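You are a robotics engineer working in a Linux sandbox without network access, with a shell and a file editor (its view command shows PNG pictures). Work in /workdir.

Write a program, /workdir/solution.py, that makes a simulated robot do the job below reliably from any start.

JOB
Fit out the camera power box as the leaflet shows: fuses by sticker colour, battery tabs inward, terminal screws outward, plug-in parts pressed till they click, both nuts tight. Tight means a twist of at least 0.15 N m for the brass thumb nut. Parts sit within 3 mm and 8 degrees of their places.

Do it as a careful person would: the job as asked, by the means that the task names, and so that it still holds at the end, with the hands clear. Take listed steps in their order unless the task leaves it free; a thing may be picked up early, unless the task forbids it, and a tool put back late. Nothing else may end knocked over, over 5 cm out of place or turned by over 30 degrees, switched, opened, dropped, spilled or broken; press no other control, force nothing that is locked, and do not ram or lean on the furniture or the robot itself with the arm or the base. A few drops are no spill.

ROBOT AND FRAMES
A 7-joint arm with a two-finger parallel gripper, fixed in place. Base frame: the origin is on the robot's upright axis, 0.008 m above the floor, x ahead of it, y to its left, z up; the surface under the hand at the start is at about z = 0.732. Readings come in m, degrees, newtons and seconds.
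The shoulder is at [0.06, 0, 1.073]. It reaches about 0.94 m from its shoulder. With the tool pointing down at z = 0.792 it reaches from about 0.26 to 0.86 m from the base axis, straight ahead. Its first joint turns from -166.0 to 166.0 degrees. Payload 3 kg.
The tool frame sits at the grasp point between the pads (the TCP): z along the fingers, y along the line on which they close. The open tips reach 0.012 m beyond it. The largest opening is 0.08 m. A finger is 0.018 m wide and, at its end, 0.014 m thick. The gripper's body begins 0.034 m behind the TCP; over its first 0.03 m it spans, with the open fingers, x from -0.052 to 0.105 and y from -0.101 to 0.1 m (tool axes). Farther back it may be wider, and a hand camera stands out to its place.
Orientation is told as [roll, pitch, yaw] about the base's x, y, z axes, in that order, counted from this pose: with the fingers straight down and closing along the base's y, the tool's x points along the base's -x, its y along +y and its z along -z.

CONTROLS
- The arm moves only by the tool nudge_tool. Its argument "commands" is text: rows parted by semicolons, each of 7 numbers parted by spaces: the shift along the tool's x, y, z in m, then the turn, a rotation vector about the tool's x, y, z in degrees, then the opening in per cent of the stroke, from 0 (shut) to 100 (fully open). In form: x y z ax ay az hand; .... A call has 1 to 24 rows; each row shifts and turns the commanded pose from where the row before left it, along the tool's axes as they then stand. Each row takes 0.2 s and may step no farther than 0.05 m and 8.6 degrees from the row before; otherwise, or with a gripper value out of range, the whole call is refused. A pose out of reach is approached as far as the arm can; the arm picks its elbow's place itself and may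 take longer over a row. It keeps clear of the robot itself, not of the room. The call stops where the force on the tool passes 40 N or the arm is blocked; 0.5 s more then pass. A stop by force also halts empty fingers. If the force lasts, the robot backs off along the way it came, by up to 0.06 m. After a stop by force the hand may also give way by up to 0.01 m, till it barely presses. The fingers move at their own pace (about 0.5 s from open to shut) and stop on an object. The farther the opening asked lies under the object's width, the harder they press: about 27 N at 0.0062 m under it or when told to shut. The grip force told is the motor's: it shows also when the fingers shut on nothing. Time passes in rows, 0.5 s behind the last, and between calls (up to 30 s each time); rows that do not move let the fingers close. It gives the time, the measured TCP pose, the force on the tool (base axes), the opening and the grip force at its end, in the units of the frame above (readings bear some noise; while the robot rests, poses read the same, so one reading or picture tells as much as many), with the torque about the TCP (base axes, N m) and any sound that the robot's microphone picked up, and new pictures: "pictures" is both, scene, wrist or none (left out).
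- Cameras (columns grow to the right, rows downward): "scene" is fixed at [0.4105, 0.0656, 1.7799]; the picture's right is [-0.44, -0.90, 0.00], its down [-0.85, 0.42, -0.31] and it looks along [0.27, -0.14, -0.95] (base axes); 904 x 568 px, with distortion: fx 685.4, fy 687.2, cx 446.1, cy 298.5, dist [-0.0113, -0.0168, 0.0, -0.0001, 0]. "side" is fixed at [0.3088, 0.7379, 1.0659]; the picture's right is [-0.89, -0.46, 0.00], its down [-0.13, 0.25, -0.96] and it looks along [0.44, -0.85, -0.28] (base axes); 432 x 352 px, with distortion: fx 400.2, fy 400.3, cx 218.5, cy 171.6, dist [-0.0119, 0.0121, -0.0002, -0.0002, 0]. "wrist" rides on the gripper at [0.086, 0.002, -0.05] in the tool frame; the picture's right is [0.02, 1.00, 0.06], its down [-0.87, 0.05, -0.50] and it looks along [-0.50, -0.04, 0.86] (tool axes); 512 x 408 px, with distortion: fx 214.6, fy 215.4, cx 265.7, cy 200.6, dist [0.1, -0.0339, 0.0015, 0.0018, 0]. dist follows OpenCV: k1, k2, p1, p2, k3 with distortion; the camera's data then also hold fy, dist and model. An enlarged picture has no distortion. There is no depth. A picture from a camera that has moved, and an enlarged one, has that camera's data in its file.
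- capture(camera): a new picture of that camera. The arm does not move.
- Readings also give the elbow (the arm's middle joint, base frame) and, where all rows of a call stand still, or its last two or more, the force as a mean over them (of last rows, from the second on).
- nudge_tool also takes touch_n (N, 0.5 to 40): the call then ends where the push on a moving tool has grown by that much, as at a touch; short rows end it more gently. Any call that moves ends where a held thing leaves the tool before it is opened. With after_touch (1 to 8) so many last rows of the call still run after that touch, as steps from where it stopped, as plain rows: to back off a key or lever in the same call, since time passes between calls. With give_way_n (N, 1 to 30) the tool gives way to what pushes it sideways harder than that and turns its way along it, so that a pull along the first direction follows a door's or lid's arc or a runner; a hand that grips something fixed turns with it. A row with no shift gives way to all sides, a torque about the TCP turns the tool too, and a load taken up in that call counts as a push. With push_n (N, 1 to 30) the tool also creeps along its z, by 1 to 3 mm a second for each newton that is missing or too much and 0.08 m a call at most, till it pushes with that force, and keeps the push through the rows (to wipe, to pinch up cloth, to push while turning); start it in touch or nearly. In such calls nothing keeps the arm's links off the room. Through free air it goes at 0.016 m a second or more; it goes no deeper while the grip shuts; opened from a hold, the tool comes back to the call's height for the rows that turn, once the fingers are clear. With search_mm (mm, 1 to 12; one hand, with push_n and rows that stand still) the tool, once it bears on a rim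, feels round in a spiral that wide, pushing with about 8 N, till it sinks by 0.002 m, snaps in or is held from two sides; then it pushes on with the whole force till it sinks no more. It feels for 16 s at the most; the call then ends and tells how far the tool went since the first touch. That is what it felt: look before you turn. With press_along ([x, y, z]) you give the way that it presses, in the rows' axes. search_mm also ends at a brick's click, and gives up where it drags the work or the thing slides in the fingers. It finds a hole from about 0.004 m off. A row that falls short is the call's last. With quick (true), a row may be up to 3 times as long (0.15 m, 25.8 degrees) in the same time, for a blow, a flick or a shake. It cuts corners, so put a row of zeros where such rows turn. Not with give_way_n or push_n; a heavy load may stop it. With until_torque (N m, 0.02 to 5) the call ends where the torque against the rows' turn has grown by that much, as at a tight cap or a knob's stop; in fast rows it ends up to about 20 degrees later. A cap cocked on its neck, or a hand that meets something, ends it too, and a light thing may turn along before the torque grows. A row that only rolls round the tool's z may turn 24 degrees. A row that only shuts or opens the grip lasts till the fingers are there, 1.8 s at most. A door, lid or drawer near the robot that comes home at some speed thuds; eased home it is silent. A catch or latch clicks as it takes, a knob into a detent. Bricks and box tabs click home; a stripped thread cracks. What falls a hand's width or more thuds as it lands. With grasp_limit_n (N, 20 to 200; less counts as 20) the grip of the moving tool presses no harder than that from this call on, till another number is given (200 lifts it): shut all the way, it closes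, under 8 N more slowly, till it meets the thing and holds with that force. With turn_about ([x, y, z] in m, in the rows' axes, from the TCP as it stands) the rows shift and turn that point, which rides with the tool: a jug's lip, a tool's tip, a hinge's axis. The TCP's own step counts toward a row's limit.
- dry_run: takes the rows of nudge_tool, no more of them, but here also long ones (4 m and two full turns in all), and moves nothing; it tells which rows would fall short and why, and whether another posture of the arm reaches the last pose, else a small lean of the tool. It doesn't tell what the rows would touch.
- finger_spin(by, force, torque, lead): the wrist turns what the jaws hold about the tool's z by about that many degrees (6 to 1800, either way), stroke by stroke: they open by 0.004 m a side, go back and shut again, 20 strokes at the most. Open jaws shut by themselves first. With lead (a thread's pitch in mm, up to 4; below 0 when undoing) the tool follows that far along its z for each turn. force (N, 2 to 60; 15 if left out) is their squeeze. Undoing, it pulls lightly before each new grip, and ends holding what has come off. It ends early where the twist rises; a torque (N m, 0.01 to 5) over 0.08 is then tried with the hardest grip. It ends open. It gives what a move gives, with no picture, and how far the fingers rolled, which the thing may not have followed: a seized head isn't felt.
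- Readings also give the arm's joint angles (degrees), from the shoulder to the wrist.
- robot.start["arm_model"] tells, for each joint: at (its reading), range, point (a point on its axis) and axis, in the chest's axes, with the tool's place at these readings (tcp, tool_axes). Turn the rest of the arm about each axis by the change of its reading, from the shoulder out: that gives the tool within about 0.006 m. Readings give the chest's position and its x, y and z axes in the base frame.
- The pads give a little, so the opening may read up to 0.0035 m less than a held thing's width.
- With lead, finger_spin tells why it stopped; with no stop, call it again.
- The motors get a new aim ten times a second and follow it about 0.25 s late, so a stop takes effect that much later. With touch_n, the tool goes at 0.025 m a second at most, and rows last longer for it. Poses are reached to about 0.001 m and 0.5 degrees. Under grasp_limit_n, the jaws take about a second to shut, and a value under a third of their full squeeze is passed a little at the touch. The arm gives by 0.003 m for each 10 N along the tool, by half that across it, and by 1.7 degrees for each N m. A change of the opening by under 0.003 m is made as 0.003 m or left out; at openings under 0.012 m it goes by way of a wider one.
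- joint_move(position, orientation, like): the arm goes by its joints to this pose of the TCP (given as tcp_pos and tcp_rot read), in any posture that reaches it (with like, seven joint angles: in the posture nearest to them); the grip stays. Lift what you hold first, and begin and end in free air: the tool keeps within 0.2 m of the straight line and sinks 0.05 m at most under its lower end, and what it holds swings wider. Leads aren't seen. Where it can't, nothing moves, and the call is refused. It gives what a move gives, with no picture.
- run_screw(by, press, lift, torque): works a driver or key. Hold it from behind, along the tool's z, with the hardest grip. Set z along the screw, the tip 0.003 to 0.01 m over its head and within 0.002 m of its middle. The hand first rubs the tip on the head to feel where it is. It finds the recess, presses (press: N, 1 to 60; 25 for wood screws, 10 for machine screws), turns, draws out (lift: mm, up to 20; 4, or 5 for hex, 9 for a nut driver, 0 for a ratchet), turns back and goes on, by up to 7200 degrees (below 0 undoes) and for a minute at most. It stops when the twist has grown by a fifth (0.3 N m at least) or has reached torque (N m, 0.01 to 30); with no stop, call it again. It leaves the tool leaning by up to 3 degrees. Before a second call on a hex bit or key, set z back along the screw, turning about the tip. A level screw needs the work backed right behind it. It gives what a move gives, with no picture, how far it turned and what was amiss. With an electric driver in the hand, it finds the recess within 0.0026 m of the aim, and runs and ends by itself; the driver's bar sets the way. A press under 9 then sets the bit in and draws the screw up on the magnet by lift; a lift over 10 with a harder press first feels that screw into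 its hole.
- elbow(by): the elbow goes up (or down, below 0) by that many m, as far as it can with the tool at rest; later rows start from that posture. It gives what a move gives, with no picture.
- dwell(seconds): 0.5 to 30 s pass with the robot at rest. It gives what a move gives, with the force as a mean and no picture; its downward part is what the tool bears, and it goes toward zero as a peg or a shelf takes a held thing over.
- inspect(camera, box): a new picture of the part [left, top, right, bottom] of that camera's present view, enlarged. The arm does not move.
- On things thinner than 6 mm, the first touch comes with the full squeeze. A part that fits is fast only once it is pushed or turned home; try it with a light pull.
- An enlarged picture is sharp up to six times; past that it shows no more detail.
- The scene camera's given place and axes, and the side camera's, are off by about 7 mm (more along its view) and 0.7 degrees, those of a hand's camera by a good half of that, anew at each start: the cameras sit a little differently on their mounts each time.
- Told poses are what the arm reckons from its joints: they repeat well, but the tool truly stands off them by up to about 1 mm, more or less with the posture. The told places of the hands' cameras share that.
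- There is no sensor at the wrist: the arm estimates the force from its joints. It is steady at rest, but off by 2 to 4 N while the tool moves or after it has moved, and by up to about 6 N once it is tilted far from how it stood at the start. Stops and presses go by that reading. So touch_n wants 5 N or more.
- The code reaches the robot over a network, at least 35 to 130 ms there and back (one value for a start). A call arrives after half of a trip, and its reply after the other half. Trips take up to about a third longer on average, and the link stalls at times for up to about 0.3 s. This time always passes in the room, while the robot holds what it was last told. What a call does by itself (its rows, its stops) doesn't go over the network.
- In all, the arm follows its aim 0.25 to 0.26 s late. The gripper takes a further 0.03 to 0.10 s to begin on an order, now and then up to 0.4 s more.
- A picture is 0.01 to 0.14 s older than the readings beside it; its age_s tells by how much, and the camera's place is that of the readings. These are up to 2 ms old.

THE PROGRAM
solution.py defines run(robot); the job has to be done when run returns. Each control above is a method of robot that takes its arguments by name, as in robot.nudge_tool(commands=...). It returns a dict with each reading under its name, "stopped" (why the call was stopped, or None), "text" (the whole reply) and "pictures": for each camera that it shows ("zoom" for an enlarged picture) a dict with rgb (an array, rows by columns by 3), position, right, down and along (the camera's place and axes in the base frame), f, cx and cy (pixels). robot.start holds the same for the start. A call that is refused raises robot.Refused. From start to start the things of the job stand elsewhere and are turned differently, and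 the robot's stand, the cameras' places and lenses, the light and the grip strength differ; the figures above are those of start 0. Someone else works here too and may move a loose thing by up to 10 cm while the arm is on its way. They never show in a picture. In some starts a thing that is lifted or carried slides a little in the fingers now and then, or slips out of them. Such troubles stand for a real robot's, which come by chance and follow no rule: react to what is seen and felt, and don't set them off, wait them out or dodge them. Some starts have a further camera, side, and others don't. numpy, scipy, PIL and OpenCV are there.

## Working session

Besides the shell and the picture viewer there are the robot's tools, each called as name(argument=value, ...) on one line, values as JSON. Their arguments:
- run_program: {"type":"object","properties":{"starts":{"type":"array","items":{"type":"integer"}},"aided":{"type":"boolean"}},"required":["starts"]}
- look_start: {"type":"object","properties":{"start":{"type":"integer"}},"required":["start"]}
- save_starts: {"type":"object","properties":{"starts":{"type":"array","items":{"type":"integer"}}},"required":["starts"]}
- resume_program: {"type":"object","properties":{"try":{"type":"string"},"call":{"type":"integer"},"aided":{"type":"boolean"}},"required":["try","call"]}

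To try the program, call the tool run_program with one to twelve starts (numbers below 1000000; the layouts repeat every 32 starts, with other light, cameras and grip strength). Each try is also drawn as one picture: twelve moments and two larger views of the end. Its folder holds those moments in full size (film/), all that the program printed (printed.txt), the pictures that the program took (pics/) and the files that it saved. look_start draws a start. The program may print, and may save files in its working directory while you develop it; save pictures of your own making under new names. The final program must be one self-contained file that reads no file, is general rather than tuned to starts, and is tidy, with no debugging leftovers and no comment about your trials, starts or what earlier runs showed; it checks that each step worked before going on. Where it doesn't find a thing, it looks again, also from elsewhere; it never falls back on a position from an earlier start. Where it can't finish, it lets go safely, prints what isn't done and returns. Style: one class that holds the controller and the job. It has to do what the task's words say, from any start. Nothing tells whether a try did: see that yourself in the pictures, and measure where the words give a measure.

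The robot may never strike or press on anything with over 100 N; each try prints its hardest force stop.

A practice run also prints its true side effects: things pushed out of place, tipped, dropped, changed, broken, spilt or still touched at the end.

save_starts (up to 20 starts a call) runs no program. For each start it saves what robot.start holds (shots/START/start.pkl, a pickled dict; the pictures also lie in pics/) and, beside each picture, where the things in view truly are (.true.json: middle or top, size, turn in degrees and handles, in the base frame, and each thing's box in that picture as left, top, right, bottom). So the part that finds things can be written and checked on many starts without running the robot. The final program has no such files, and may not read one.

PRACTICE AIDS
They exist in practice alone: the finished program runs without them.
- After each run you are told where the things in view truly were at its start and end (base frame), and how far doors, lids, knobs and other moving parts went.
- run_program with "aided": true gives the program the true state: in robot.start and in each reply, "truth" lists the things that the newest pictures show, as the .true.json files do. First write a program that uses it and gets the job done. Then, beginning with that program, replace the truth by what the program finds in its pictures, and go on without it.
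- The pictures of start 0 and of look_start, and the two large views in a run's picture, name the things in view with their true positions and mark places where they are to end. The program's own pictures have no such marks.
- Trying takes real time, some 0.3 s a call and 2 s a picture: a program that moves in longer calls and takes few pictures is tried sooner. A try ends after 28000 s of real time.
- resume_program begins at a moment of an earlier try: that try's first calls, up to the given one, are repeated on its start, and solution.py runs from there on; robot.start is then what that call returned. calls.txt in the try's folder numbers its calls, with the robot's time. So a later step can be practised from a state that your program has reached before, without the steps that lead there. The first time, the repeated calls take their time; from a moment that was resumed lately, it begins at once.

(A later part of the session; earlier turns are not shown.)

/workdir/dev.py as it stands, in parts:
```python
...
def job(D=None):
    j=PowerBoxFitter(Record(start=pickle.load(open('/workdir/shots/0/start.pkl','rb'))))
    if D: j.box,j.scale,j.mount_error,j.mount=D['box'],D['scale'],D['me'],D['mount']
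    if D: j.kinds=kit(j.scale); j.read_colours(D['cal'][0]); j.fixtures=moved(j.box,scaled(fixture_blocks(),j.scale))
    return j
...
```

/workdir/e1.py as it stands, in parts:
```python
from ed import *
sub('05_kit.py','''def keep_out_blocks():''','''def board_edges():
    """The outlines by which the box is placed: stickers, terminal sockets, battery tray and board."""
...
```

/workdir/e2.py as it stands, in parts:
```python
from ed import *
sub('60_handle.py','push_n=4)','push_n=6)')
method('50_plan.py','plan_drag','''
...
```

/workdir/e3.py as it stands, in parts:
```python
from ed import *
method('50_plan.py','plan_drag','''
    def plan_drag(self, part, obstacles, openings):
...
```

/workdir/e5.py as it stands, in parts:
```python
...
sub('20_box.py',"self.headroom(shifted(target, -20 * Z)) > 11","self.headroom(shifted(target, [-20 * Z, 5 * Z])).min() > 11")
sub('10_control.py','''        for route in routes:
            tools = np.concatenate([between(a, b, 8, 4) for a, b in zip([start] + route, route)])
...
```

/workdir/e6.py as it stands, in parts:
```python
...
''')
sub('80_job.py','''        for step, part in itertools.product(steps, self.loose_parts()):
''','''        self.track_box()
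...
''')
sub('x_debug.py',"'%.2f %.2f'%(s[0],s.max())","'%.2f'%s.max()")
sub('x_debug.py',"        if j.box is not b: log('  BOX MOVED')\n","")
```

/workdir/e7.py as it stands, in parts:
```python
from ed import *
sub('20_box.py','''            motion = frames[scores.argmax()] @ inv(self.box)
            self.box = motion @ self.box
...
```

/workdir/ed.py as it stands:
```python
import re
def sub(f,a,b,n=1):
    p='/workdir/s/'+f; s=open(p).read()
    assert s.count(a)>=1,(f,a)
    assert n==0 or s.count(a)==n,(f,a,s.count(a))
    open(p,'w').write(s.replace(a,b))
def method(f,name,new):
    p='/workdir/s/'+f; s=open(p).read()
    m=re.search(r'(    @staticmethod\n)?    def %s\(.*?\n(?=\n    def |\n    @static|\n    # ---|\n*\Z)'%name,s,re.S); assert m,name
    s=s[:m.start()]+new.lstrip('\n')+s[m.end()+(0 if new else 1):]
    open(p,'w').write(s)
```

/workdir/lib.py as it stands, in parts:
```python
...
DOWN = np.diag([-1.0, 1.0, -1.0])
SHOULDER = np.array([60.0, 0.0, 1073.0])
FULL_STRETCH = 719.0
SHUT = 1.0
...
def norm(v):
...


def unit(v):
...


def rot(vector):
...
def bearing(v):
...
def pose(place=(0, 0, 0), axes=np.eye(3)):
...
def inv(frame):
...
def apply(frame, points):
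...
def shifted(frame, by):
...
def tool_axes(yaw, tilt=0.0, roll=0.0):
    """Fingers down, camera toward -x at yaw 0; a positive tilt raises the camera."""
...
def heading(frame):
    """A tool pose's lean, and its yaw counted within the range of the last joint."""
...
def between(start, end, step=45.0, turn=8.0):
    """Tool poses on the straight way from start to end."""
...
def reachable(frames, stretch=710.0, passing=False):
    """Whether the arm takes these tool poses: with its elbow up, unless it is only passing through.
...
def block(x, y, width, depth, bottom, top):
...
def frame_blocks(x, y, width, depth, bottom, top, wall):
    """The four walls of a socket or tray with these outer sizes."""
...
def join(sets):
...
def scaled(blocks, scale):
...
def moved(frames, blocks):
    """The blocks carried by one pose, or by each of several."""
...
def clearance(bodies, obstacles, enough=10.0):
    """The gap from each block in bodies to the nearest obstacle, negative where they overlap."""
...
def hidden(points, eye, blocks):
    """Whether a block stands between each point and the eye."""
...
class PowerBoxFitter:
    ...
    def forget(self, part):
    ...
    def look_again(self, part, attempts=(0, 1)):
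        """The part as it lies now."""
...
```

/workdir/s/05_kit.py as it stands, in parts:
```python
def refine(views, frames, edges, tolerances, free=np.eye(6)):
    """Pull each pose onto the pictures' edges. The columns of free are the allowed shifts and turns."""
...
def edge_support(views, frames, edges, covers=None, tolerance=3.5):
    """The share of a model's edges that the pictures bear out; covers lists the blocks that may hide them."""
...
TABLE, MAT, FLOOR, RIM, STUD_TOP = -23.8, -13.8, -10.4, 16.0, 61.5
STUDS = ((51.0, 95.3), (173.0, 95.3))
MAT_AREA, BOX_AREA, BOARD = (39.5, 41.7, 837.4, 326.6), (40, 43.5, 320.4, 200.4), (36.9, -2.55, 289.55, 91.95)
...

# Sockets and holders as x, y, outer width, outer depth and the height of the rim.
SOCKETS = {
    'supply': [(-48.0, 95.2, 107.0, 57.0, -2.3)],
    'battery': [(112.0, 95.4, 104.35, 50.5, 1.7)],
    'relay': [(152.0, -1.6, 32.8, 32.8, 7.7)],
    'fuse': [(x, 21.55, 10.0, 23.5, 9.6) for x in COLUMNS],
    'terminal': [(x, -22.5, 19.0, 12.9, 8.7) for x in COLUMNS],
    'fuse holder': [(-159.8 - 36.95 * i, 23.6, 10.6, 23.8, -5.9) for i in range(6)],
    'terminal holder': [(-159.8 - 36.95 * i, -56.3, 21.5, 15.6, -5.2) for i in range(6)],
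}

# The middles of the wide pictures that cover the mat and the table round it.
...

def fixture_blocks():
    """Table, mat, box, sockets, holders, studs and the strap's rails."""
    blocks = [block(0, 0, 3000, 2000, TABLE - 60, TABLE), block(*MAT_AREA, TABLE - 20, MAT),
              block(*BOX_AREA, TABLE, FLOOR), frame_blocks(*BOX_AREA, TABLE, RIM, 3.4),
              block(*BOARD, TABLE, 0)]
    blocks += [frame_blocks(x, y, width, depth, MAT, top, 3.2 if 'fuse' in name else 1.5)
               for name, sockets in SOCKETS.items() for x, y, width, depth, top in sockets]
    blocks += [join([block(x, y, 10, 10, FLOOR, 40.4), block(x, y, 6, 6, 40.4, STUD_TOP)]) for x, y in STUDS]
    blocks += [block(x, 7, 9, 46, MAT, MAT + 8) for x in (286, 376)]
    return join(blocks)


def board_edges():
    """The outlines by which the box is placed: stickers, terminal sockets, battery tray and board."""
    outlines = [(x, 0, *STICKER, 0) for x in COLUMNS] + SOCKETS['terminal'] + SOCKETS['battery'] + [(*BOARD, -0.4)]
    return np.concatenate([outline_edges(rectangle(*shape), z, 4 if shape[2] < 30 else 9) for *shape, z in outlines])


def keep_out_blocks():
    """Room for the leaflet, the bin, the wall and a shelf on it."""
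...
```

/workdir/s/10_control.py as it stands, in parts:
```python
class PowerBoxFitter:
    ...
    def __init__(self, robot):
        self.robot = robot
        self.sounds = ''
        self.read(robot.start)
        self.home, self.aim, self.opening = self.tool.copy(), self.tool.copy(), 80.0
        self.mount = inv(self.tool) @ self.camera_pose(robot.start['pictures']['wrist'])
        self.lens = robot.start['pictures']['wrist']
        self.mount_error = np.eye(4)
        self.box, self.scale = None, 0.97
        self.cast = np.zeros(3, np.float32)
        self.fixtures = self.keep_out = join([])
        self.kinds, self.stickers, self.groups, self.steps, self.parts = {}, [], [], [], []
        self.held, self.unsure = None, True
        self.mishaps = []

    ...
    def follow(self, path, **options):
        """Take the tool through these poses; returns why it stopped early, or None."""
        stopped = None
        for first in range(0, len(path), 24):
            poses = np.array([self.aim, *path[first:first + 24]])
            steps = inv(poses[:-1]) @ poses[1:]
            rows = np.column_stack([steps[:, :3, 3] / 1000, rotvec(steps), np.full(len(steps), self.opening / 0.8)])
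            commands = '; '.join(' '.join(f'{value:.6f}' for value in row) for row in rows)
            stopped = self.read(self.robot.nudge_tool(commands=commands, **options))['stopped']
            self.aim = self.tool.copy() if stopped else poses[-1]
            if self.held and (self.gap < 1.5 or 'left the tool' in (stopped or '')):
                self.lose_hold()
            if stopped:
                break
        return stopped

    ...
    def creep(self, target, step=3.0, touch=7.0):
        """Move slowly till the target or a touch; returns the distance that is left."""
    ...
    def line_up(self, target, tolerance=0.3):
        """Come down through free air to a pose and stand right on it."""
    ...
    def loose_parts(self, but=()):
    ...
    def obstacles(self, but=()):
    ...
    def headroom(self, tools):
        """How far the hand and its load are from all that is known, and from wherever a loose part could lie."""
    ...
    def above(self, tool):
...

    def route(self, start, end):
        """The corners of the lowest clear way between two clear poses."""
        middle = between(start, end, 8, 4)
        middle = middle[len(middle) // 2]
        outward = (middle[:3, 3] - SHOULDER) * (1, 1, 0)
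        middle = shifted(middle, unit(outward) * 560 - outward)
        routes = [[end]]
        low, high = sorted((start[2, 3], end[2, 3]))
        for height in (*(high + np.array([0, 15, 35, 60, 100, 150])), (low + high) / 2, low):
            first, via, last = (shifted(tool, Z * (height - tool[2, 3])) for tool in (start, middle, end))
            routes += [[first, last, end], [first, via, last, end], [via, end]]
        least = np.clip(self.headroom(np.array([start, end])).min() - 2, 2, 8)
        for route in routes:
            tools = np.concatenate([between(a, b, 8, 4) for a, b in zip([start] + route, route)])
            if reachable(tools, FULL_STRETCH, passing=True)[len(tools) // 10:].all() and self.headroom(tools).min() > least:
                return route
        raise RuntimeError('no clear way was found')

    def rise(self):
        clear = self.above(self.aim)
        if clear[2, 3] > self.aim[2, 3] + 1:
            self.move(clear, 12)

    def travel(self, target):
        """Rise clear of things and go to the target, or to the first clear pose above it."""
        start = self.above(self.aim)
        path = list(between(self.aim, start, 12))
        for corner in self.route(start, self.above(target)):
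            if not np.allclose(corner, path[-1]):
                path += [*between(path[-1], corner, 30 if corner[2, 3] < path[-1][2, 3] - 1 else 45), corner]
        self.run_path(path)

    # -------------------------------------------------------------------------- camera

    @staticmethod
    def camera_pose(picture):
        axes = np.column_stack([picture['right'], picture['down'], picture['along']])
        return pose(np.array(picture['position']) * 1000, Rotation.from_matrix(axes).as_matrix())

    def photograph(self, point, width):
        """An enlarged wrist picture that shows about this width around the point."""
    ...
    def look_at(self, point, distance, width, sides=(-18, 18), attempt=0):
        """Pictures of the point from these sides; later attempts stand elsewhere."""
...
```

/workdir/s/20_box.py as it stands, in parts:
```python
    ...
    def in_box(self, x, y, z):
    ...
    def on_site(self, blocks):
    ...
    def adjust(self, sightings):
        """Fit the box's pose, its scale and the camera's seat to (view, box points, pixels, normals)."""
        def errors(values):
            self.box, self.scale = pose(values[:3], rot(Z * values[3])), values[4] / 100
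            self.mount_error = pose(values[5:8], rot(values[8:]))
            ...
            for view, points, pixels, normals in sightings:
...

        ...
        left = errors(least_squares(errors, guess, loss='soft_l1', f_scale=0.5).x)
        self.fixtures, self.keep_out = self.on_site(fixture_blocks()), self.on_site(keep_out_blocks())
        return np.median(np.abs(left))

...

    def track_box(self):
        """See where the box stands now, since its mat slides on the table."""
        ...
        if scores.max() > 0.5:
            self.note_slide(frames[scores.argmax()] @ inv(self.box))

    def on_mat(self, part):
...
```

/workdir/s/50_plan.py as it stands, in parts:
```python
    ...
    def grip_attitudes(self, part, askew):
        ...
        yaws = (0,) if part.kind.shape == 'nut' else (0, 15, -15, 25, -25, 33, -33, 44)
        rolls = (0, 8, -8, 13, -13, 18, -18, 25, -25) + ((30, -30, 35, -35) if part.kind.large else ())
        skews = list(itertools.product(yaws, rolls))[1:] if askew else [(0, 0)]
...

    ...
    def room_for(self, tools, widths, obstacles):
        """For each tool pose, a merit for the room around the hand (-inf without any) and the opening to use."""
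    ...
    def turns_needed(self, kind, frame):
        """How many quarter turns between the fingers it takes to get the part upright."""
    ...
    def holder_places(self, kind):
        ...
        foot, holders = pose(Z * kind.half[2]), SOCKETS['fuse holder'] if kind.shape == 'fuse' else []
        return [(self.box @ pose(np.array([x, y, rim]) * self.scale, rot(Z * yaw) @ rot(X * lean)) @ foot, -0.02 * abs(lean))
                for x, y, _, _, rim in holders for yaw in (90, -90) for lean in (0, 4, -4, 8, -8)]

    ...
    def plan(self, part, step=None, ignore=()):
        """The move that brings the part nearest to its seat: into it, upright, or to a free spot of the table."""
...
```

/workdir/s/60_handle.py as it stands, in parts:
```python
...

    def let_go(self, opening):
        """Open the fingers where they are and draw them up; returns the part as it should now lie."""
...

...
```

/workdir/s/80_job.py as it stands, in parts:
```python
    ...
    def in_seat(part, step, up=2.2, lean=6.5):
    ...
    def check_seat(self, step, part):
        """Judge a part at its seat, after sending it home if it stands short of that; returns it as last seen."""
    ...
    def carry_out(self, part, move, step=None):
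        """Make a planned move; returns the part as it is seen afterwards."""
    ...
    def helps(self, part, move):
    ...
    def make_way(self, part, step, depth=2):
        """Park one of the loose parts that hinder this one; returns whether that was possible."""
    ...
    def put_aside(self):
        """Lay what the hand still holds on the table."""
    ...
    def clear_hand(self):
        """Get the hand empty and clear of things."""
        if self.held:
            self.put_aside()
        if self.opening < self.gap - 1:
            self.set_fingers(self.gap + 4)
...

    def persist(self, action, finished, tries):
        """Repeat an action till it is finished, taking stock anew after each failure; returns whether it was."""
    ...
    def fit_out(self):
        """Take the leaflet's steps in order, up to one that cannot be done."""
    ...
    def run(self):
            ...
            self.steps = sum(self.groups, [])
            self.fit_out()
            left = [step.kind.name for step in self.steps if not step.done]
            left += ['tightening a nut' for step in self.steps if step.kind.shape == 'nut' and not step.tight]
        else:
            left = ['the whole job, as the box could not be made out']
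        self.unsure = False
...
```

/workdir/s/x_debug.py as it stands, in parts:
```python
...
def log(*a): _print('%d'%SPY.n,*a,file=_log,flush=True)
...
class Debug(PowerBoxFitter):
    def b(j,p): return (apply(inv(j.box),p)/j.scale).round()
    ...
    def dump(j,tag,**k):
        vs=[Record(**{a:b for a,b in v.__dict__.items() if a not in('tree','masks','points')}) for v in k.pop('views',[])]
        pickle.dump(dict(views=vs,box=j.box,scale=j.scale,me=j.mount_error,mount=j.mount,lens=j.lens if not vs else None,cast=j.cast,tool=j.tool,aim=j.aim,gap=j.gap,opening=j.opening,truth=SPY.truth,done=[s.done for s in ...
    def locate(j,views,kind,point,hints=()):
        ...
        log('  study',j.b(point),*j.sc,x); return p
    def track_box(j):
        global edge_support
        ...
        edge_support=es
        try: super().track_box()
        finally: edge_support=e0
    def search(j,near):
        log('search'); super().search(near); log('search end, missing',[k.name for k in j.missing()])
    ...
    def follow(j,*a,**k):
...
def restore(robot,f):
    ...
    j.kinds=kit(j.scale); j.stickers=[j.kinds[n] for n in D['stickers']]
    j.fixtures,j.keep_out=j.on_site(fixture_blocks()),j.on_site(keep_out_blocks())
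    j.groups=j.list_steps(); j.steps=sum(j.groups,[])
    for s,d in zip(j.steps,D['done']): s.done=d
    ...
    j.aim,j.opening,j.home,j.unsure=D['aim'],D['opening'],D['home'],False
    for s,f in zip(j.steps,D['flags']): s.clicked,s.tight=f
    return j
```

```bash
cd /workdir && grep -c "out of reach" runs/0[23]*/log.txt | grep -v ':0'; grep -h "out of reach" runs/0[23]*/log.txt | grep -v 'joint [567]' | cut -c1-180 | head -5
cat > e8.py <<'EOF'
from ed import *
import re
p='/workdir/s/05_kit.py'; s=open(p).read()
a=s.index('def fixture_blocks'); b=s.index('def board_edges')
s=s[:a]+'''def socket_blocks(*names):
    return [frame_blocks(x, y, width, depth, MAT, top, 3.2 if 'fuse' in name else 1.5)
            for name in names for x, y, width, depth, top in SOCKETS[name]]


def mat_blocks():
    """The table, and the mat with its holders and rails."""
    blocks = [block(0, 0, 3000, 2000, TABLE - 60, TABLE), block(*MAT_AREA, TABLE - 20, MAT)]
    blocks += [block(*outline, MAT, top) for *outline, top in RAILS]
    return join(blocks + socket_blocks('fuse holder', 'terminal holder'))


def box_blocks():
    """The box with its board, studs and sockets."""
    blocks = [block(*BOX_AREA, TABLE, FLOOR), frame_blocks(*BOX_AREA, TABLE, RIM, 3.4), block(*BOARD, TABLE, 0)]
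    blocks += [join([block(x, y, 10, 10, FLOOR, 40.4), block(x, y, 6, 6, 40.4, STUD_TOP)]) for x, y in STUDS]
    return join(blocks + socket_blocks('supply', 'battery', 'relay', 'fuse', 'terminal'))


'''+s[b:]
open(p,'w').write(s)
sub('05_kit.py','''for i in range(6)],
}
''','''for i in range(6)],
}
RAILS = [(x, 7.0, 9.0, 46.0, -5.8) for x in (286, 376)]
''')
sub('05_kit.py','# Sockets and holders as x','# Sockets, holders and the strap\'s rails as x')
sub('10_control.py','self.box, self.scale = None, 0.97','self.box = self.mat = self.mat_home = None\n        self.scale = 0.97')
sub('20_box.py','''        self.fixtures, self.keep_out = self.on_site(fixture_blocks()), self.on_site(keep_out_blocks())
''','''        self.mat = self.mat_home = self.box
        self.fixtures, self.keep_out = self.on_site(join([mat_blocks(), box_blocks()])), self.on_site(keep_out_blocks())
''')
method('20_box.py','track_box','''
    def track_box(self, with_mat=False):
        """See where the box stands now. It slides on the mat, unless it was the mat that was moved."""
        views, edges = self.look_at(self.in_box(20, 0, 0), 220, 340), board_edges() * [[self.scale], [1], [1], [1]]
        if not views:
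            return
        for view in views:
            covers = join([self.obstacles(), view.fingers])
            edges = edges[~hidden(apply(self.box, edges[:, 0]) + 0.8 * Z, view.eye[:3, 3], covers)]
        offsets = np.arange(-24, 25, 6) if with_mat else (-6, 0, 6)
        frames = np.array([self.box @ pose((x, y, 0), rot(Z * yaw)) for x in offsets for y in offsets for yaw in (-3, 0, 3)])
        frames = refine(views, frames, edges, (12, 8, 5, 3, 2, 2), np.eye(6)[:, [0, 1, 5]])
        scores = edge_support(views, frames, edges, tolerance=2.5)
        if scores.max() > 0.5:
            self.note_slide(frames[scores.argmax()] @ inv(self.box), with_mat)
''')
method('20_box.py','note_slide','''
    def note_slide(self, motion, with_mat):
        """Carry along all that moves with the box, or with the box and the mat."""
        self.box, self.mat = motion @ self.box, motion @ self.mat if with_mat else self.mat
        self.fixtures = join([moved(self.mat, scaled(mat_blocks(), self.scale)), self.on_site(box_blocks())])
        for step in self.steps:
            step.seat = motion @ step.seat
        for part in self.parts:
            if part.fitted or with_mat and self.on_mat(part):
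                part.frame, part.blocks = motion @ part.frame, moved(motion, part.blocks)
''')
sub('50_plan.py','return [(self.box @ pose(np.array([x, y, rim])','return [(self.mat @ pose(np.array([x, y, rim])')
sub('50_plan.py',"rolls = (0, 8, -8, 13, -13, 18, -18, 25, -25) + ((30, -30, 35, -35) if part.kind.large else ())","rolls = (0, 8, -8, 13, -13) + (() if part.kind.large and self.on_mat(part) else (18, -18, 25, -25))")
sub('60_handle.py','''    def let_go(self, opening):''','''    def slide_mat(self, point, distance):
        """Slide the mat's side near a point to the back, or to the front, with the shut fingers against a holder or rail."""
        way, tools = np.sign(distance) * self.mat[:3, 1], []
        for x, y, _, depth, _ in SOCKETS['fuse holder'] + SOCKETS['terminal holder'] + RAILS:
            middle = apply(self.mat, np.array([x, y, MAT]) * self.scale) + 13.8 * Z
            tools += [pose(middle - way * (depth / 2 + finger + 3), self.mat[:3, :3] @ tool_axes(yaw))
                      for yaw, finger in ((0, 14.5), (90, 8.75), (180, 14.5), (270, 8.75))]
        tools = np.array(tools)[reachable(np.array(tools))]
        merit = self.room_for(tools, np.zeros(len(tools)), self.obstacles())[0] - 0.002 * norm(tools[:, :3, 3] - point)
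        if merit.max(initial=-np.inf) == -np.inf:
            raise RuntimeError('there is no room to take hold of the mat')
        tool = tools[merit.argmax()]
        self.rise()
        self.opening = SHUT
        self.line_up(shifted(tool, 12 * Z), 0.5)
        if self.creep(tool) > 2:
            self.mishaps.append(tool)
            raise RuntimeError('the fingers did not get down to the mat')
        self.follow(between(self.aim, shifted(tool, way * (abs(distance) + 8)), 3))
        self.follow(between(self.aim, shifted(self.tool, -4 * way), 4))
        self.note_slide(pose(0.65 * way * ((self.tool - tool)[:3, 3] @ way)), True)
        self.track_box(True)
        for part in self.loose_parts():
            if not self.on_mat(part) and clearance(part.blocks, self.fixtures[1:]).min() < 3:
                self.forget(part)
        self.unsure = True

    def let_go(self, opening):''')
method('80_job.py','advance','''
    def mat_offsets(self):
        """The mat's two sides, and how far each has been drawn to the front."""
        sides = np.array([(-200, 0, 0), (290, 0, 0)])
        return apply(self.mat, sides), -apply(inv(self.mat_home) @ self.mat, sides)[:, 1]

    def draw_nearer(self, points):
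        """Draw the mat nearer if one of these points on it is too far for the upright hand; returns whether it did."""
        far = [point for point in points if not reachable(pose(point, tool_axes(bearing(point - SHOULDER))), 707)]
        if not far or self.mat_offsets()[1].max() > 120:
            return False
        self.slide_mat(far[0], -40)
        return True

    def push_mat_back(self):
        sides, offsets = self.mat_offsets()
        self.slide_mat(sides[offsets.argmax()], min(40, offsets.max() - 10))

    def advance(self, steps):
        """Take the part that is nearest to being fitted, and move it on for as long as that helps."""
        self.track_box()
        if self.draw_nearer(step.seat[:3, 3] for step in steps):
            return
        for step, part in itertools.product(steps, self.loose_parts()):
            if not step.done and self.in_seat(part, step, step.entry, 12) and self.check_seat(step, part).fitted:
                return
        waiting = {step.kind.name: step for step in reversed(steps) if not step.done}
        parts = sorted((part for part in self.loose_parts() if part.kind.name in waiting),
                       key=lambda part: (self.turns_needed(part.kind, part.frame), -part.set_out))
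        if not parts:
            raise RuntimeError(f'no {" or ".join(waiting)} was found')
        part = next((part for part in parts if self.helps(part, self.plan(part, waiting[part.kind.name]))), None)
        if part:
            part, step = self.look_again(part), waiting[part.kind.name]
            for _ in range(4):
                move = None if step.done else self.plan(part, step)
                if not self.helps(part, move):
                    break
                part = self.carry_out(part, move, step)
        elif not (self.draw_nearer(part.frame[:3, 3] for part in parts if self.on_mat(part))
                  or any(self.make_way(part, waiting[part.kind.name]) for part in parts)):
            for part in parts:
                part.set_out = 0
            self.mishaps = []
            raise RuntimeError(f'no way was found to take the {" or the ".join(waiting)}')
''')
sub('80_job.py','''            self.fit_out()
''','''            self.fit_out()
            mat_back = self.persist(self.push_mat_back, lambda: self.mat_offsets()[1].max() < 22, 8)
''')
sub('80_job.py','''not step.tight]
''','''not step.tight]
            left += [] if mat_back else ['sliding the mat back']
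''')
sub('x_debug.py','box=j.box,','box=j.box,mat=j.mat,mat_home=j.mat_home,')
sub('x_debug.py',"    j.fixtures,j.keep_out=j.on_site(fixture_blocks()),j.on_site(keep_out_blocks())\n","    j.mat,j.mat_home=D.get('mat',j.box),D.get('mat_home',j.box); j.note_slide(np.eye(4),False); j.keep_out=moved(j.mat_home,scaled(keep_out_blocks(),j.scale))\n")
sub('x_debug.py','def track_box(j):','def track_box(j,*A):')
sub('x_debug.py','super().track_box()','super().track_box(*A)')
sub('x_debug.py','''    def search(j,near):''','''    def slide_mat(j,point,d):
        log('SLIDE',j.b(point),d); j.tr=[]
        try: super().slide_mat(point,d)
        finally: log('  offsets',j.mat_offsets()[1],'force %.0f'%max([0]+[norm(f) for z,f in j.tr])); j.tr=None
    def search(j,near):''')
s=open('dev.py').read()
s=s.replace("    j.fixtures,j.keep_out=j.on_site(fixture_blocks()),j.on_site(keep_out_blocks())\n","    j.mat,j.mat_home=D.get('mat',j.box),D.get('mat_home',j.box); j.note_slide(np.eye(4),False); j.keep_out=moved(j.mat_home,scaled(keep_out_blocks(),j.scale))\n")
s=s.replace("j.fixtures=moved(j.box,scaled(fixture_blocks(),j.scale))","j.mat=j.mat_home=j.box; j.note_slide(np.eye(4),False)")
open('dev.py','w').write(s)
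EOF
python e8.py
cat > s/x_t.py <<'EOF'
def run(robot):
    j=restore(robot,'/workdir/runs/037_start21/0593_state.pkl')
    r0=j.read; last=[0]
    def read(reply):
        r0(reply)
        if 'out of reach' in reply['text']:
            log(reply['stopped'],[l for l in reply['text'].split('\n') if 'out of reach' in l],np.round(j.joints)); raise KeyError
        if np.abs(np.array(j.joints)-last[0]).max()>15: last[0]=np.array(j.joints); log('J',np.round(j.joints),j.tool[:3,3].round(),heading(j.tool))
        return reply
    j.read=read
    try: j.advance(j.groups[-1])
    except KeyError: pass
    except Exception: log(traceback.format_exc())
EOF
./mk s/x_t.py
```

```text
runs/021_start5/log.txt:1
runs/024_start12/log.txt:3
runs/037_start21/log.txt:827
43     >> out of reach, approached as far as the arm can: row 14 (row 14: the arm would meet the robot's body; short by 0.041 m and 5.0 degrees)
17     >> out of reach, approached as far as the arm can: row 10 (row 10: joint 2, 4 at its end (1 is at the shoulder); short by 0.041 m and 6.0 degrees)
55     >> out of reach, approached as far as the arm can: row 10 (row 10: joint 2, 4 at its end (1 is at the shoulder); short by 0.043 m and 6.0 degrees)
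93     >> out of reach, approached as far as the arm can: row 10 (row 10: joint 2, 4 at its end (1 is at the shoulder); short by 0.043 m and 6.0 degrees)
1433     >> out of reach, approached as far as the arm can: row 8 (row 8: the arm would meet the robot's body; short by 0.017 m and 1.0 degrees)
1838 solution.py
```

resume_program(try="037_start21", call=593)

```text
start 21: the program ran to its end; ended at 1339 s after 32 calls; force stops 0; side effects: none; picture: runs/041_start21/film.png
truly, at the start (base frame, m): stand-by battery middle [0.716, -0.312, 0.771], turned 174.0 degrees; battery strap middle [0.609, -0.257, 0.758], turned 98.0 degrees; orange fuse middle [0.669, 0.287, 0.757], turned -94.0 degrees; terminal block middle [0.488, 0.227, 0.744], turned 65.0 degrees; purple fuse middle [0.673, 0.431, 0.74], turned -141.0 degrees; terminal block middle [0.621, 0.187, 0.754], turned 89.0 degrees; red fuse middle [0.664, 0.219, 0.757], turned -94.0 degrees; terminal block middle [0.602, 0.406, 0.744], turned 117.0 degrees; red fuse middle [0.661, 0.185, 0.757], turned -94.0 degrees; terminal block middle [0.546, 0.308, 0.754], turned -35.0 degrees; orange fuse middle [0.666, 0.253, 0.757], turned -94.0 degrees; terminal block middle [0.578, 0.285, 0.754], turned -1.0 degrees; purple fuse middle [0.704, 0.338, 0.749], turned -15.0 degrees; terminal block middle [0.636, 0.304, 0.754], turned -62.0 degrees; relay middle [0.569, -0.307, 0.76], turned -64.0 degrees; supply module middle [0.788, 0.195, 0.76], turned 115.0 degrees
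truly, at the end (base frame, m): stand-by battery middle [0.708, -0.07, 0.774], turned -95.0 degrees; battery strap middle [0.709, -0.071, 0.802], turned 85.0 degrees; orange fuse middle [0.654, 0.116, 0.772], turned -94.0 degrees; terminal block middle [0.488, 0.227, 0.744], turned 65.0 degrees; purple fuse middle [0.641, -0.041, 0.772], turned -94.0 degrees; terminal block middle [0.613, 0.119, 0.771], turned -95.0 degrees; red fuse middle [0.649, 0.053, 0.772], turned -95.0 degrees; terminal block middle [0.602, 0.406, 0.744], turned 117.0 degrees; red fuse middle [0.647, 0.022, 0.772], turned -94.0 degrees; terminal block middle [0.546, 0.308, 0.754], turned -35.0 degrees; orange fuse middle [0.644, -0.009, 0.772], turned -94.0 degrees; terminal block middle [0.578, 0.285, 0.754], turned -1.0 degrees; purple fuse middle [0.651, 0.085, 0.772], turned -94.0 degrees; terminal block middle [0.433, -0.306, 0.748], turned -9.0 degrees; relay middle [0.615, -0.101, 0.773], turned -5.0 degrees; supply module middle [0.719, 0.077, 0.764], turned 85.0 degrees
```

```bash
cd /workdir && cat runs/041_start21/log.txt | cut -c1-390
```

```text
594 J [  6.  23.   3. 113.  -1.  49.   7.] [649.  88. 903.] (array([-0.3,  4.7,  0. ]), np.float64(2.2041038262598818))
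597   BOX [0.08, 0.04] -0.02 0.78
598 J [17. 44.  8. 87. -7. 55.  0.] [694. 275. 846.] (array([-2.5,  4.5,  0. ]), np.float64(27.704453531589508))
601   study [-284.  -17.   -7.] terminal 0.91 up [-0.0, 1.0, 0.0] moved [ 0.5 -0.4 -0.3] 0
601 MOVE terminal [-284.  -18.   -7.] table t0/r0>t0/r0 cx o8,8 [ 390. -180.  -16.] t=1289
602 J [ 20.  40.   8. 104.  -9.  36.   5.] [633. 302. 793.] (array([ 0.3, -0.1,  0. ]), np.float64(28.500349066559295))
608 J [-39.  20.  -0. 140.   0.  20. -60.] [ 434. -306.  803.] (array([-0.2, -0.1,  0. ]), np.float64(20.80000000000001))
612 J [-23.  21. -11. 128.   8.  36.  -0.] [ 497. -294.  838.] (array([ 3. ,  3.7, -0. ]), np.float64(-39.400000000000006))
615   study [ 390. -179.  -17.] terminal 0.93 up [0.0, 1.0, -0.0] moved [-0.  -0.3  0. ] 0
615 MOVE terminal [ 390. -179.  -17.] table t-36/r-0>t54/r0 cx o8,8 [ 390. -180.   -8.] t=1314
616 J [ -76.   24.   32.  139.   75.   22. -140.] [ 429. -308.  800.] (array([ 12.7, -33.7,   0. ]), np.float64(20.69999999999999))
621 J [  21.   56.  -32.  118.  124.  -33. -208.] [ 436. -294.  806.] (array([-53.2,   8.7,   0. ]), np.float64(80.69999999999999))
625     >> out of reach, approached as far as the arm can: row 10 (row 10: joint 5, 6, 7 at its end (1 is at the shoulder); short by 0.003 m and 3.0 degrees)
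625 None ['out of reach, approached as far as the arm can: row 10 (row 10: joint 5, 6, 7 at its end (1 is at the shoulder); short by 0.003 m and 3.0 degrees)'] [   0.   43.  -27.  105.  163.  -33. -209.]
```

```bash
cd /workdir && python - <<'EOF'
import re
s=open('s/10_control.py').read()
old=re.search(r'    def route\(.*?\n(?=\n    def )',s,re.S)[0]
open('old_route.txt','w').write('class Old:\n'+old)
EOF
cat > e9.py <<'EOF'
from ed import *
method('10_control.py','route','''
    def route(self, start, end):
        """The corners of the lowest clear way between two clear poses, through as few awkward postures as can be."""
        outward = unit(((start + end)[:3, 3] / 2 - SHOULDER) * (1, 1, 0))
        middle = pose(SHOULDER + 560 * outward, tool_axes((heading(start)[1] + heading(end)[1]) / 2))
        routes = [[end]]
        low, high = sorted((start[2, 3], end[2, 3]))
        for height in (*(high + np.array([0, 15, 35, 60, 100, 150])), (low + high) / 2, low):
            first, via, last = (shifted(tool, Z * (height - tool[2, 3])) for tool in (start, middle, end))
            routes += [[first, last, end], [first, via, last, end], [via, end]]
        least = np.clip(self.headroom(np.array([start, end])).min() - 2, 2, 8)
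        best, fewest = None, np.inf
        for route in routes:
            tools = np.concatenate([between(a, b, 8, 4) for a, b in zip([start] + route, route)])
            awkward = np.sum(~reachable(tools, FULL_STRETCH))
            within_reach = reachable(tools, FULL_STRETCH, passing=True)[len(tools) // 10:].all()
            if awkward < fewest and within_reach and self.headroom(tools).min() > least:
                best, fewest = route, awkward
                if not awkward:
                    break
        if best is None:
            raise RuntimeError('no clear way was found')
        return best
''')
sub('10_control.py','''            stopped = self.read(self.robot.nudge_tool(commands=commands, **options))['stopped']
''','''            reply = self.read(self.robot.nudge_tool(commands=commands, **options))
            stopped = reply['stopped']
            if 'out of reach' in reply['text'] and norm((poses[-1] - self.tool)[:3, 3]) > 3:
                self.cramped, stopped = True, stopped or 'stopped at the limits of the joints'
''')
sub('10_control.py','self.held, self.unsure = None, True','self.held, self.unsure, self.cramped = None, True, False')
sub('10_control.py','''        self.mount = inv(''','''        self.home_joints = list(self.joints)
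        self.mount = inv(''')
sub('10_control.py','''    # -------------------------------------------------------------------------- camera''','''    def unfold(self):
        """Get the arm out of a cramped posture: lift the hand well up, and go home by the joints."""
        inward = shifted(self.aim, (self.home - self.aim)[:3, 3] * (0.3, 0.3, 1))
        for target in (self.above(self.aim), inward):
            for _ in range(6):
                if not self.follow(between(self.aim, pose(target[:3, 3], self.aim), 15)):
                    break
        turns = Rotation.from_matrix(self.home[:3, :3] @ DOWN).as_euler('xyz', degrees=True)
        self.read(self.robot.joint_move(position=(self.home[:3, 3] / 1000).tolist(), orientation=turns.tolist(),
                                        like=self.home_joints))
        self.aim, self.cramped = self.tool.copy(), False

    # -------------------------------------------------------------------------- camera''')
sub('80_job.py','''        if self.held:
            self.put_aside()
''','''        if self.cramped:
            self.unfold()
        if self.held:
            self.put_aside()
''')
sub('x_debug.py',"home=j.home,","home=j.home,hj=j.home_joints,")
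sub('x_debug.py',"    for s,f in zip(j.steps,D['flags'])","    j.home_joints=D.get('hj',[9.1,-28.7,.5,150.1,.3,58.6,9.4])\n    for s,f in zip(j.steps,D['flags'])")
EOF
python e9.py
cat old_route.txt - > s/x_t.py <<'EOF'
def run(robot):
    j=restore(robot,'/workdir/runs/037_start21/0593_state.pkl')
    r0=j.read; last=[0]
    def read(reply):
        r0(reply)
        if j.cramped or j.joints[5]<8: log('J',np.round(j.joints),j.tool[:3,3].round(),heading(j.tool))
        if j.cramped: j.__dict__.pop('route',None)
        return reply
    j.read=read; j.route=lambda a,b:Old.route(j,a,b); log(j.home[:3,3])
    try: j.persist(lambda:j.advance(j.groups[-1]),lambda:sum(s.done for s in j.groups[-1])>3,6)
    except Exception: log(traceback.format_exc())
EOF
./mk s/x_t.py
```

```text
1878 solution.py
```

resume_program(try="037_start21", call=593)

```text
start 21: the program ran to its end; ended at 1606 s after 183 calls; force stops 0; side effects: none; picture: runs/042_start21/film.png
truly, at the start (base frame, m): stand-by battery middle [0.716, -0.312, 0.771], turned 174.0 degrees; battery strap middle [0.609, -0.257, 0.758], turned 98.0 degrees; orange fuse middle [0.669, 0.287, 0.757], turned -94.0 degrees; terminal block middle [0.488, 0.227, 0.744], turned 65.0 degrees; purple fuse middle [0.673, 0.431, 0.74], turned -141.0 degrees; terminal block middle [0.621, 0.187, 0.754], turned 89.0 degrees; red fuse middle [0.664, 0.219, 0.757], turned -94.0 degrees; terminal block middle [0.602, 0.406, 0.744], turned 117.0 degrees; red fuse middle [0.661, 0.185, 0.757], turned -94.0 degrees; terminal block middle [0.546, 0.308, 0.754], turned -35.0 degrees; orange fuse middle [0.666, 0.253, 0.757], turned -94.0 degrees; terminal block middle [0.578, 0.285, 0.754],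 turned -1.0 degrees; purple fuse middle [0.704, 0.338, 0.749], turned -15.0 degrees; terminal block middle [0.636, 0.304, 0.754], turned -62.0 degrees; relay middle [0.569, -0.307, 0.76], turned -64.0 degrees; supply module middle [0.788, 0.195, 0.76], turned 115.0 degrees
truly, at the end (base frame, m): stand-by battery middle [0.708, -0.071, 0.774], turned -95.0 degrees; battery strap middle [0.709, -0.071, 0.802], turned 86.0 degrees; orange fuse middle [0.654, 0.116, 0.772], turned -94.0 degrees; terminal block middle [0.488, 0.227, 0.744], turned 65.0 degrees; purple fuse middle [0.641, -0.041, 0.772], turned -94.0 degrees; terminal block middle [0.613, 0.119, 0.771], turned -94.0 degrees; red fuse middle [0.649, 0.053, 0.772], turned -95.0 degrees; terminal block middle [0.602, 0.406, 0.744], turned 117.0 degrees; red fuse middle [0.647, 0.022, 0.772], turned -94.0 degrees; terminal block middle [0.606, 0.025, 0.771], turned -95.0 degrees; orange fuse middle [0.644, -0.009, 0.772], turned -94.0 degrees; terminal block middle [0.608, 0.057, 0.771], turned -94.0 degrees; purple fuse middle [0.651, 0.085, 0.772], turned -94.0 degrees; terminal block middle [0.611, 0.088, 0.771], turned -94.0 degrees; relay middle [0.615, -0.101, 0.773], turned -5.0 degrees; supply module middle [0.719, 0.077, 0.764], turned 85.0 degrees
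Trying again: a move was stopped at the limits of the joints
```

```bash
cd /workdir && grep -v -e 'the tool went' -e 'it sank' runs/042_start21/log.txt | cut -c1-150; grep -B1 joint_move runs/042_start21/calls.txt
```

```text
593 [ 502.3   32.5 1031.8]
597   BOX [0.13, 0.28] 0.0 0.80
601   study [-284.  -17.   -7.] terminal 0.91 up [-0.0, 1.0, 0.0] moved [ 0.4 -0.5 -0.4] 0
601 MOVE terminal [-284.  -18.   -7.] table t0/r0>t0/r0 cx o8,8 [ 390. -180.  -16.] t=1289
614   study [ 390. -179.  -16.] terminal 0.88 up [0.0, 1.0, -0.0] moved [ 0.5 -0.2 -0.4] 1
614 MOVE terminal [ 391. -179.  -16.] table t-36/r-0>t54/r0 cx o9,9 [ 390. -180.   -8.] t=1314
621 J [  22.   57.  -33.  118.  125.  -32. -208.] [ 436. -294.  806.] (array([-53.3,   8.6,   0. ]), np.float64(80.652857893408))
622 J [  21.   64.  -31.  114.  125.  -30. -204.] [ 435. -295.  757.] (array([-53.3,   8.6,   0. ]), np.float64(80.652857893408))
623 J [  21.   64.  -31.  114.  125.  -30. -204.] [ 435. -295.  757.] (array([-53.3,   8.6,   0. ]), np.float64(80.652857893408))
624 J [  22.   58.  -33.  118.  125.  -32. -208.] [ 435. -294.  796.] (array([-53.2,   8.5,   0. ]), np.float64(80.75252827297473))
625     >> out of reach, approached as far as the arm can: row 11 (row 11: joint 5, 6, 7 at its end (1 is at the shoulder); short by 0.006 m and 7.0 d
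625 J [  -1.   43.  -26.  105.  164.  -32. -208.] [ 464. -295.  820.] (array([-25.5,   5.5,   0. ]), np.float64(20.832668473030253))
625 !! Trying again: a move was stopped at the limits of the joints
626 J [  -1.   43.  -26.  105.  164.  -32. -208.] [ 464. -295.  820.] (array([-25.4,   5.4,   0. ]), np.float64(20.920106305064735))
627     >> out of reach, approached as far as the arm can: row 2 (row 2: joint 5, 6, 7 at its end (1 is at the shoulder); short by 0.016 m and 1.0 deg
627 J [   0.   40.  -26.  107.  163.  -33. -207.] [ 463. -289.  832.] (array([-25.5,   4.8,   0. ]), np.float64(20.74887693989794))
628     >> out of reach, approached as far as the arm can: row 2 (row 2: joint 5, 6, 7 at its end (1 is at the shoulder); short by 0.016 m and 1.0 deg
628 J [   2.   38.  -27.  109.  162.  -33. -206.] [ 462. -283.  844.] (array([-26. ,   4.4,   0. ]), np.float64(20.86767048528344))
629     >> out of reach, approached as far as the arm can: row 2 (row 2: joint 5, 6, 7 at its end (1 is at the shoulder); short by 0.016 m and 1.0 deg
629 J [   5.   36.  -30.  110.  164.  -33. -208.] [ 461. -277.  856.] (array([-26.1,   3.4,   0. ]), np.float64(21.167844730620146))
630     >> out of reach, approached as far as the arm can: row 1 (row 1: joint 5, 6, 7 at its end (1 is at the shoulder); short by 0.008 m and 0.0 deg
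630 J [   6.   36.  -31.  111.  164.  -33. -206.] [ 461. -273.  862.] (array([-26.5,   3.2,   0. ]), np.float64(21.091422916480695))
631     >> out of reach, approached as far as the arm can: row 1 (row 1: joint 5, 6, 7 at its end (1 is at the shoulder); short by 0.007 m and 0.0 deg
631 J [   6.   34.  -31.  112.  163.  -33. -207.] [ 460. -270.  869.] (array([-26.2,   2.6,   0. ]), np.float64(21.4737959157207))
632     >> out of reach, approached as far as the arm can: row 1 (row 1: joint 5, 6, 7 at its end (1 is at the shoulder); short by 0.008 m and 0.0 deg
632 J [   7.   33.  -31.  113.  162.  -33. -206.] [ 460. -267.  875.] (array([-26.7,   2.4,   0. ]), np.float64(21.40558100449502))
633 J [ 14. -15.  -9. 141.  -3.  54.   7.] [ 502.   32. 1032.] (array([-0.1,  0. ,  0. ]), np.float64(-0.09999999999999432))
637   BOX [0.01, 0.01] 0.04 0.76
637 search
643   study [ 395. -181.  -16.] terminal 0.93 up [0.0, 0.0, 1.0]
653 search end, missing []
657   BOX [-0.01, -0.24] -0.05 0.79
661   study [ 392. -180.   -9.] terminal 0.90 up [-0.0, 0.0, 1.0] moved [0.1 0.2 0.3] 0
661 MOVE terminal [ 392. -180.   -9.] seat t-0/r0>t-0/r-0 cx o8,4 [-51. -22.  16.] t=1387
673     >> heard: snap
673   plug_in True True calls 7 [0.3 0.  0.3] [1.3 0.5 0.3]
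679   study [-51. -22.  17.] terminal 0.80 up [0.0, 0.0, 1.0] moved [-0.2 -0.  -0.1] 1
679   DONE terminal [0.1 0.  0.2] 0.1
683   BOX [0.04, -0.01] -0.02 0.80
687   study [-257.  -74.   -7.] terminal 0.87 up [0.0, 1.0, 0.0] moved [ 0.4 -0.3 -0.3] 0
687 MOVE terminal [-257.  -75.   -7.] table t52/r0>t-38/r0 cx o8,8 [ 390. -180.   -8.] t=1434
703   study [ 390. -181.   -9.] terminal 0.90 up [-0.0, 0.0, 1.0] moved [ 0.2 -0.1 -0. ] 0
703 MOVE terminal [ 390. -181.   -9.] seat t0/r-0>t0/r-0 cx o9,4 [-17. -23.  16.] t=1464
716     >> heard: snap
716   plug_in True True calls 8 [ 0.2 -0.5 -0.3] [0.2 3.1 0.8]
722   study [-17. -23.  16.] terminal 0.80 up [0.0, 0.0, 1.0] moved [-0.4  0.5  0.7] 0
722   DONE terminal [-0.2  0.   0.4] 0.1
726   BOX [-0.18, 0.22] 0.03 0.79
730   study [-280. -113.   -7.] terminal 0.87 up [-0.0, 1.0, -0.0] moved [ 0.6 -0.5 -0.2] 0
730 MOVE terminal [-279. -113.   -7.] table t-0/r0>t0/r-0 cx o8,8 [-330. -240.  -17.] t=1513
743   study [-330. -240.  -17.] terminal 0.92 up [-0.0, 1.0, -0.0] moved [-0.  -0.4  0.7] 0
743 MOVE terminal [-330. -240.  -16.] table t55/r-0>t-35/r0 cx o8,8 [-330. -240.   -8.] t=1536
757   study [-330. -240.   -9.] terminal 0.94 up [-0.0, 0.0, 1.0] moved [ 0.1 -0.  -0. ] 0
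757 MOVE terminal [-329. -240.   -9.] seat t0/r-0>t0/r-0 cx o8,4 [ 17. -22.  16.] t=1568
770     >> heard: snap
770   plug_in True True calls 7 [ 0.7 -0.3  0.2] [ 1.3 -0.5  1.2]
776   study [ 18. -23.  16.] terminal 0.81 up [-0.0, -0.0, 1.0] moved [-0.4  0.2  0.1] 1
776   DONE terminal [ 0.2 -0.   0.3] 0.0
632 1346.5 s nudge_tool
633 1352.2 s joint_move
```

```bash
cd /workdir && ./mk && wc -l solution.py && ls s && ls -t | head -20
```

```text
1849 solution.py
1849 solution.py
00_head.py
05_kit.py
10_control.py
20_box.py
30_parts.py
40_search.py
50_plan.py
60_handle.py
80_job.py
99_tail.py
x_debug.py
x_gather.py
x_hand.py
x_spy.py
x_t.py
solution.py
runs
e9.py
old_route.txt
dev.py
e8.py
t.png
e7.py
e6.py
e5.py
lib.py
p1.py
e4.py
e3.py
a.txt
e2.py
e1.py
n8.py
n9.py
n4.py
```

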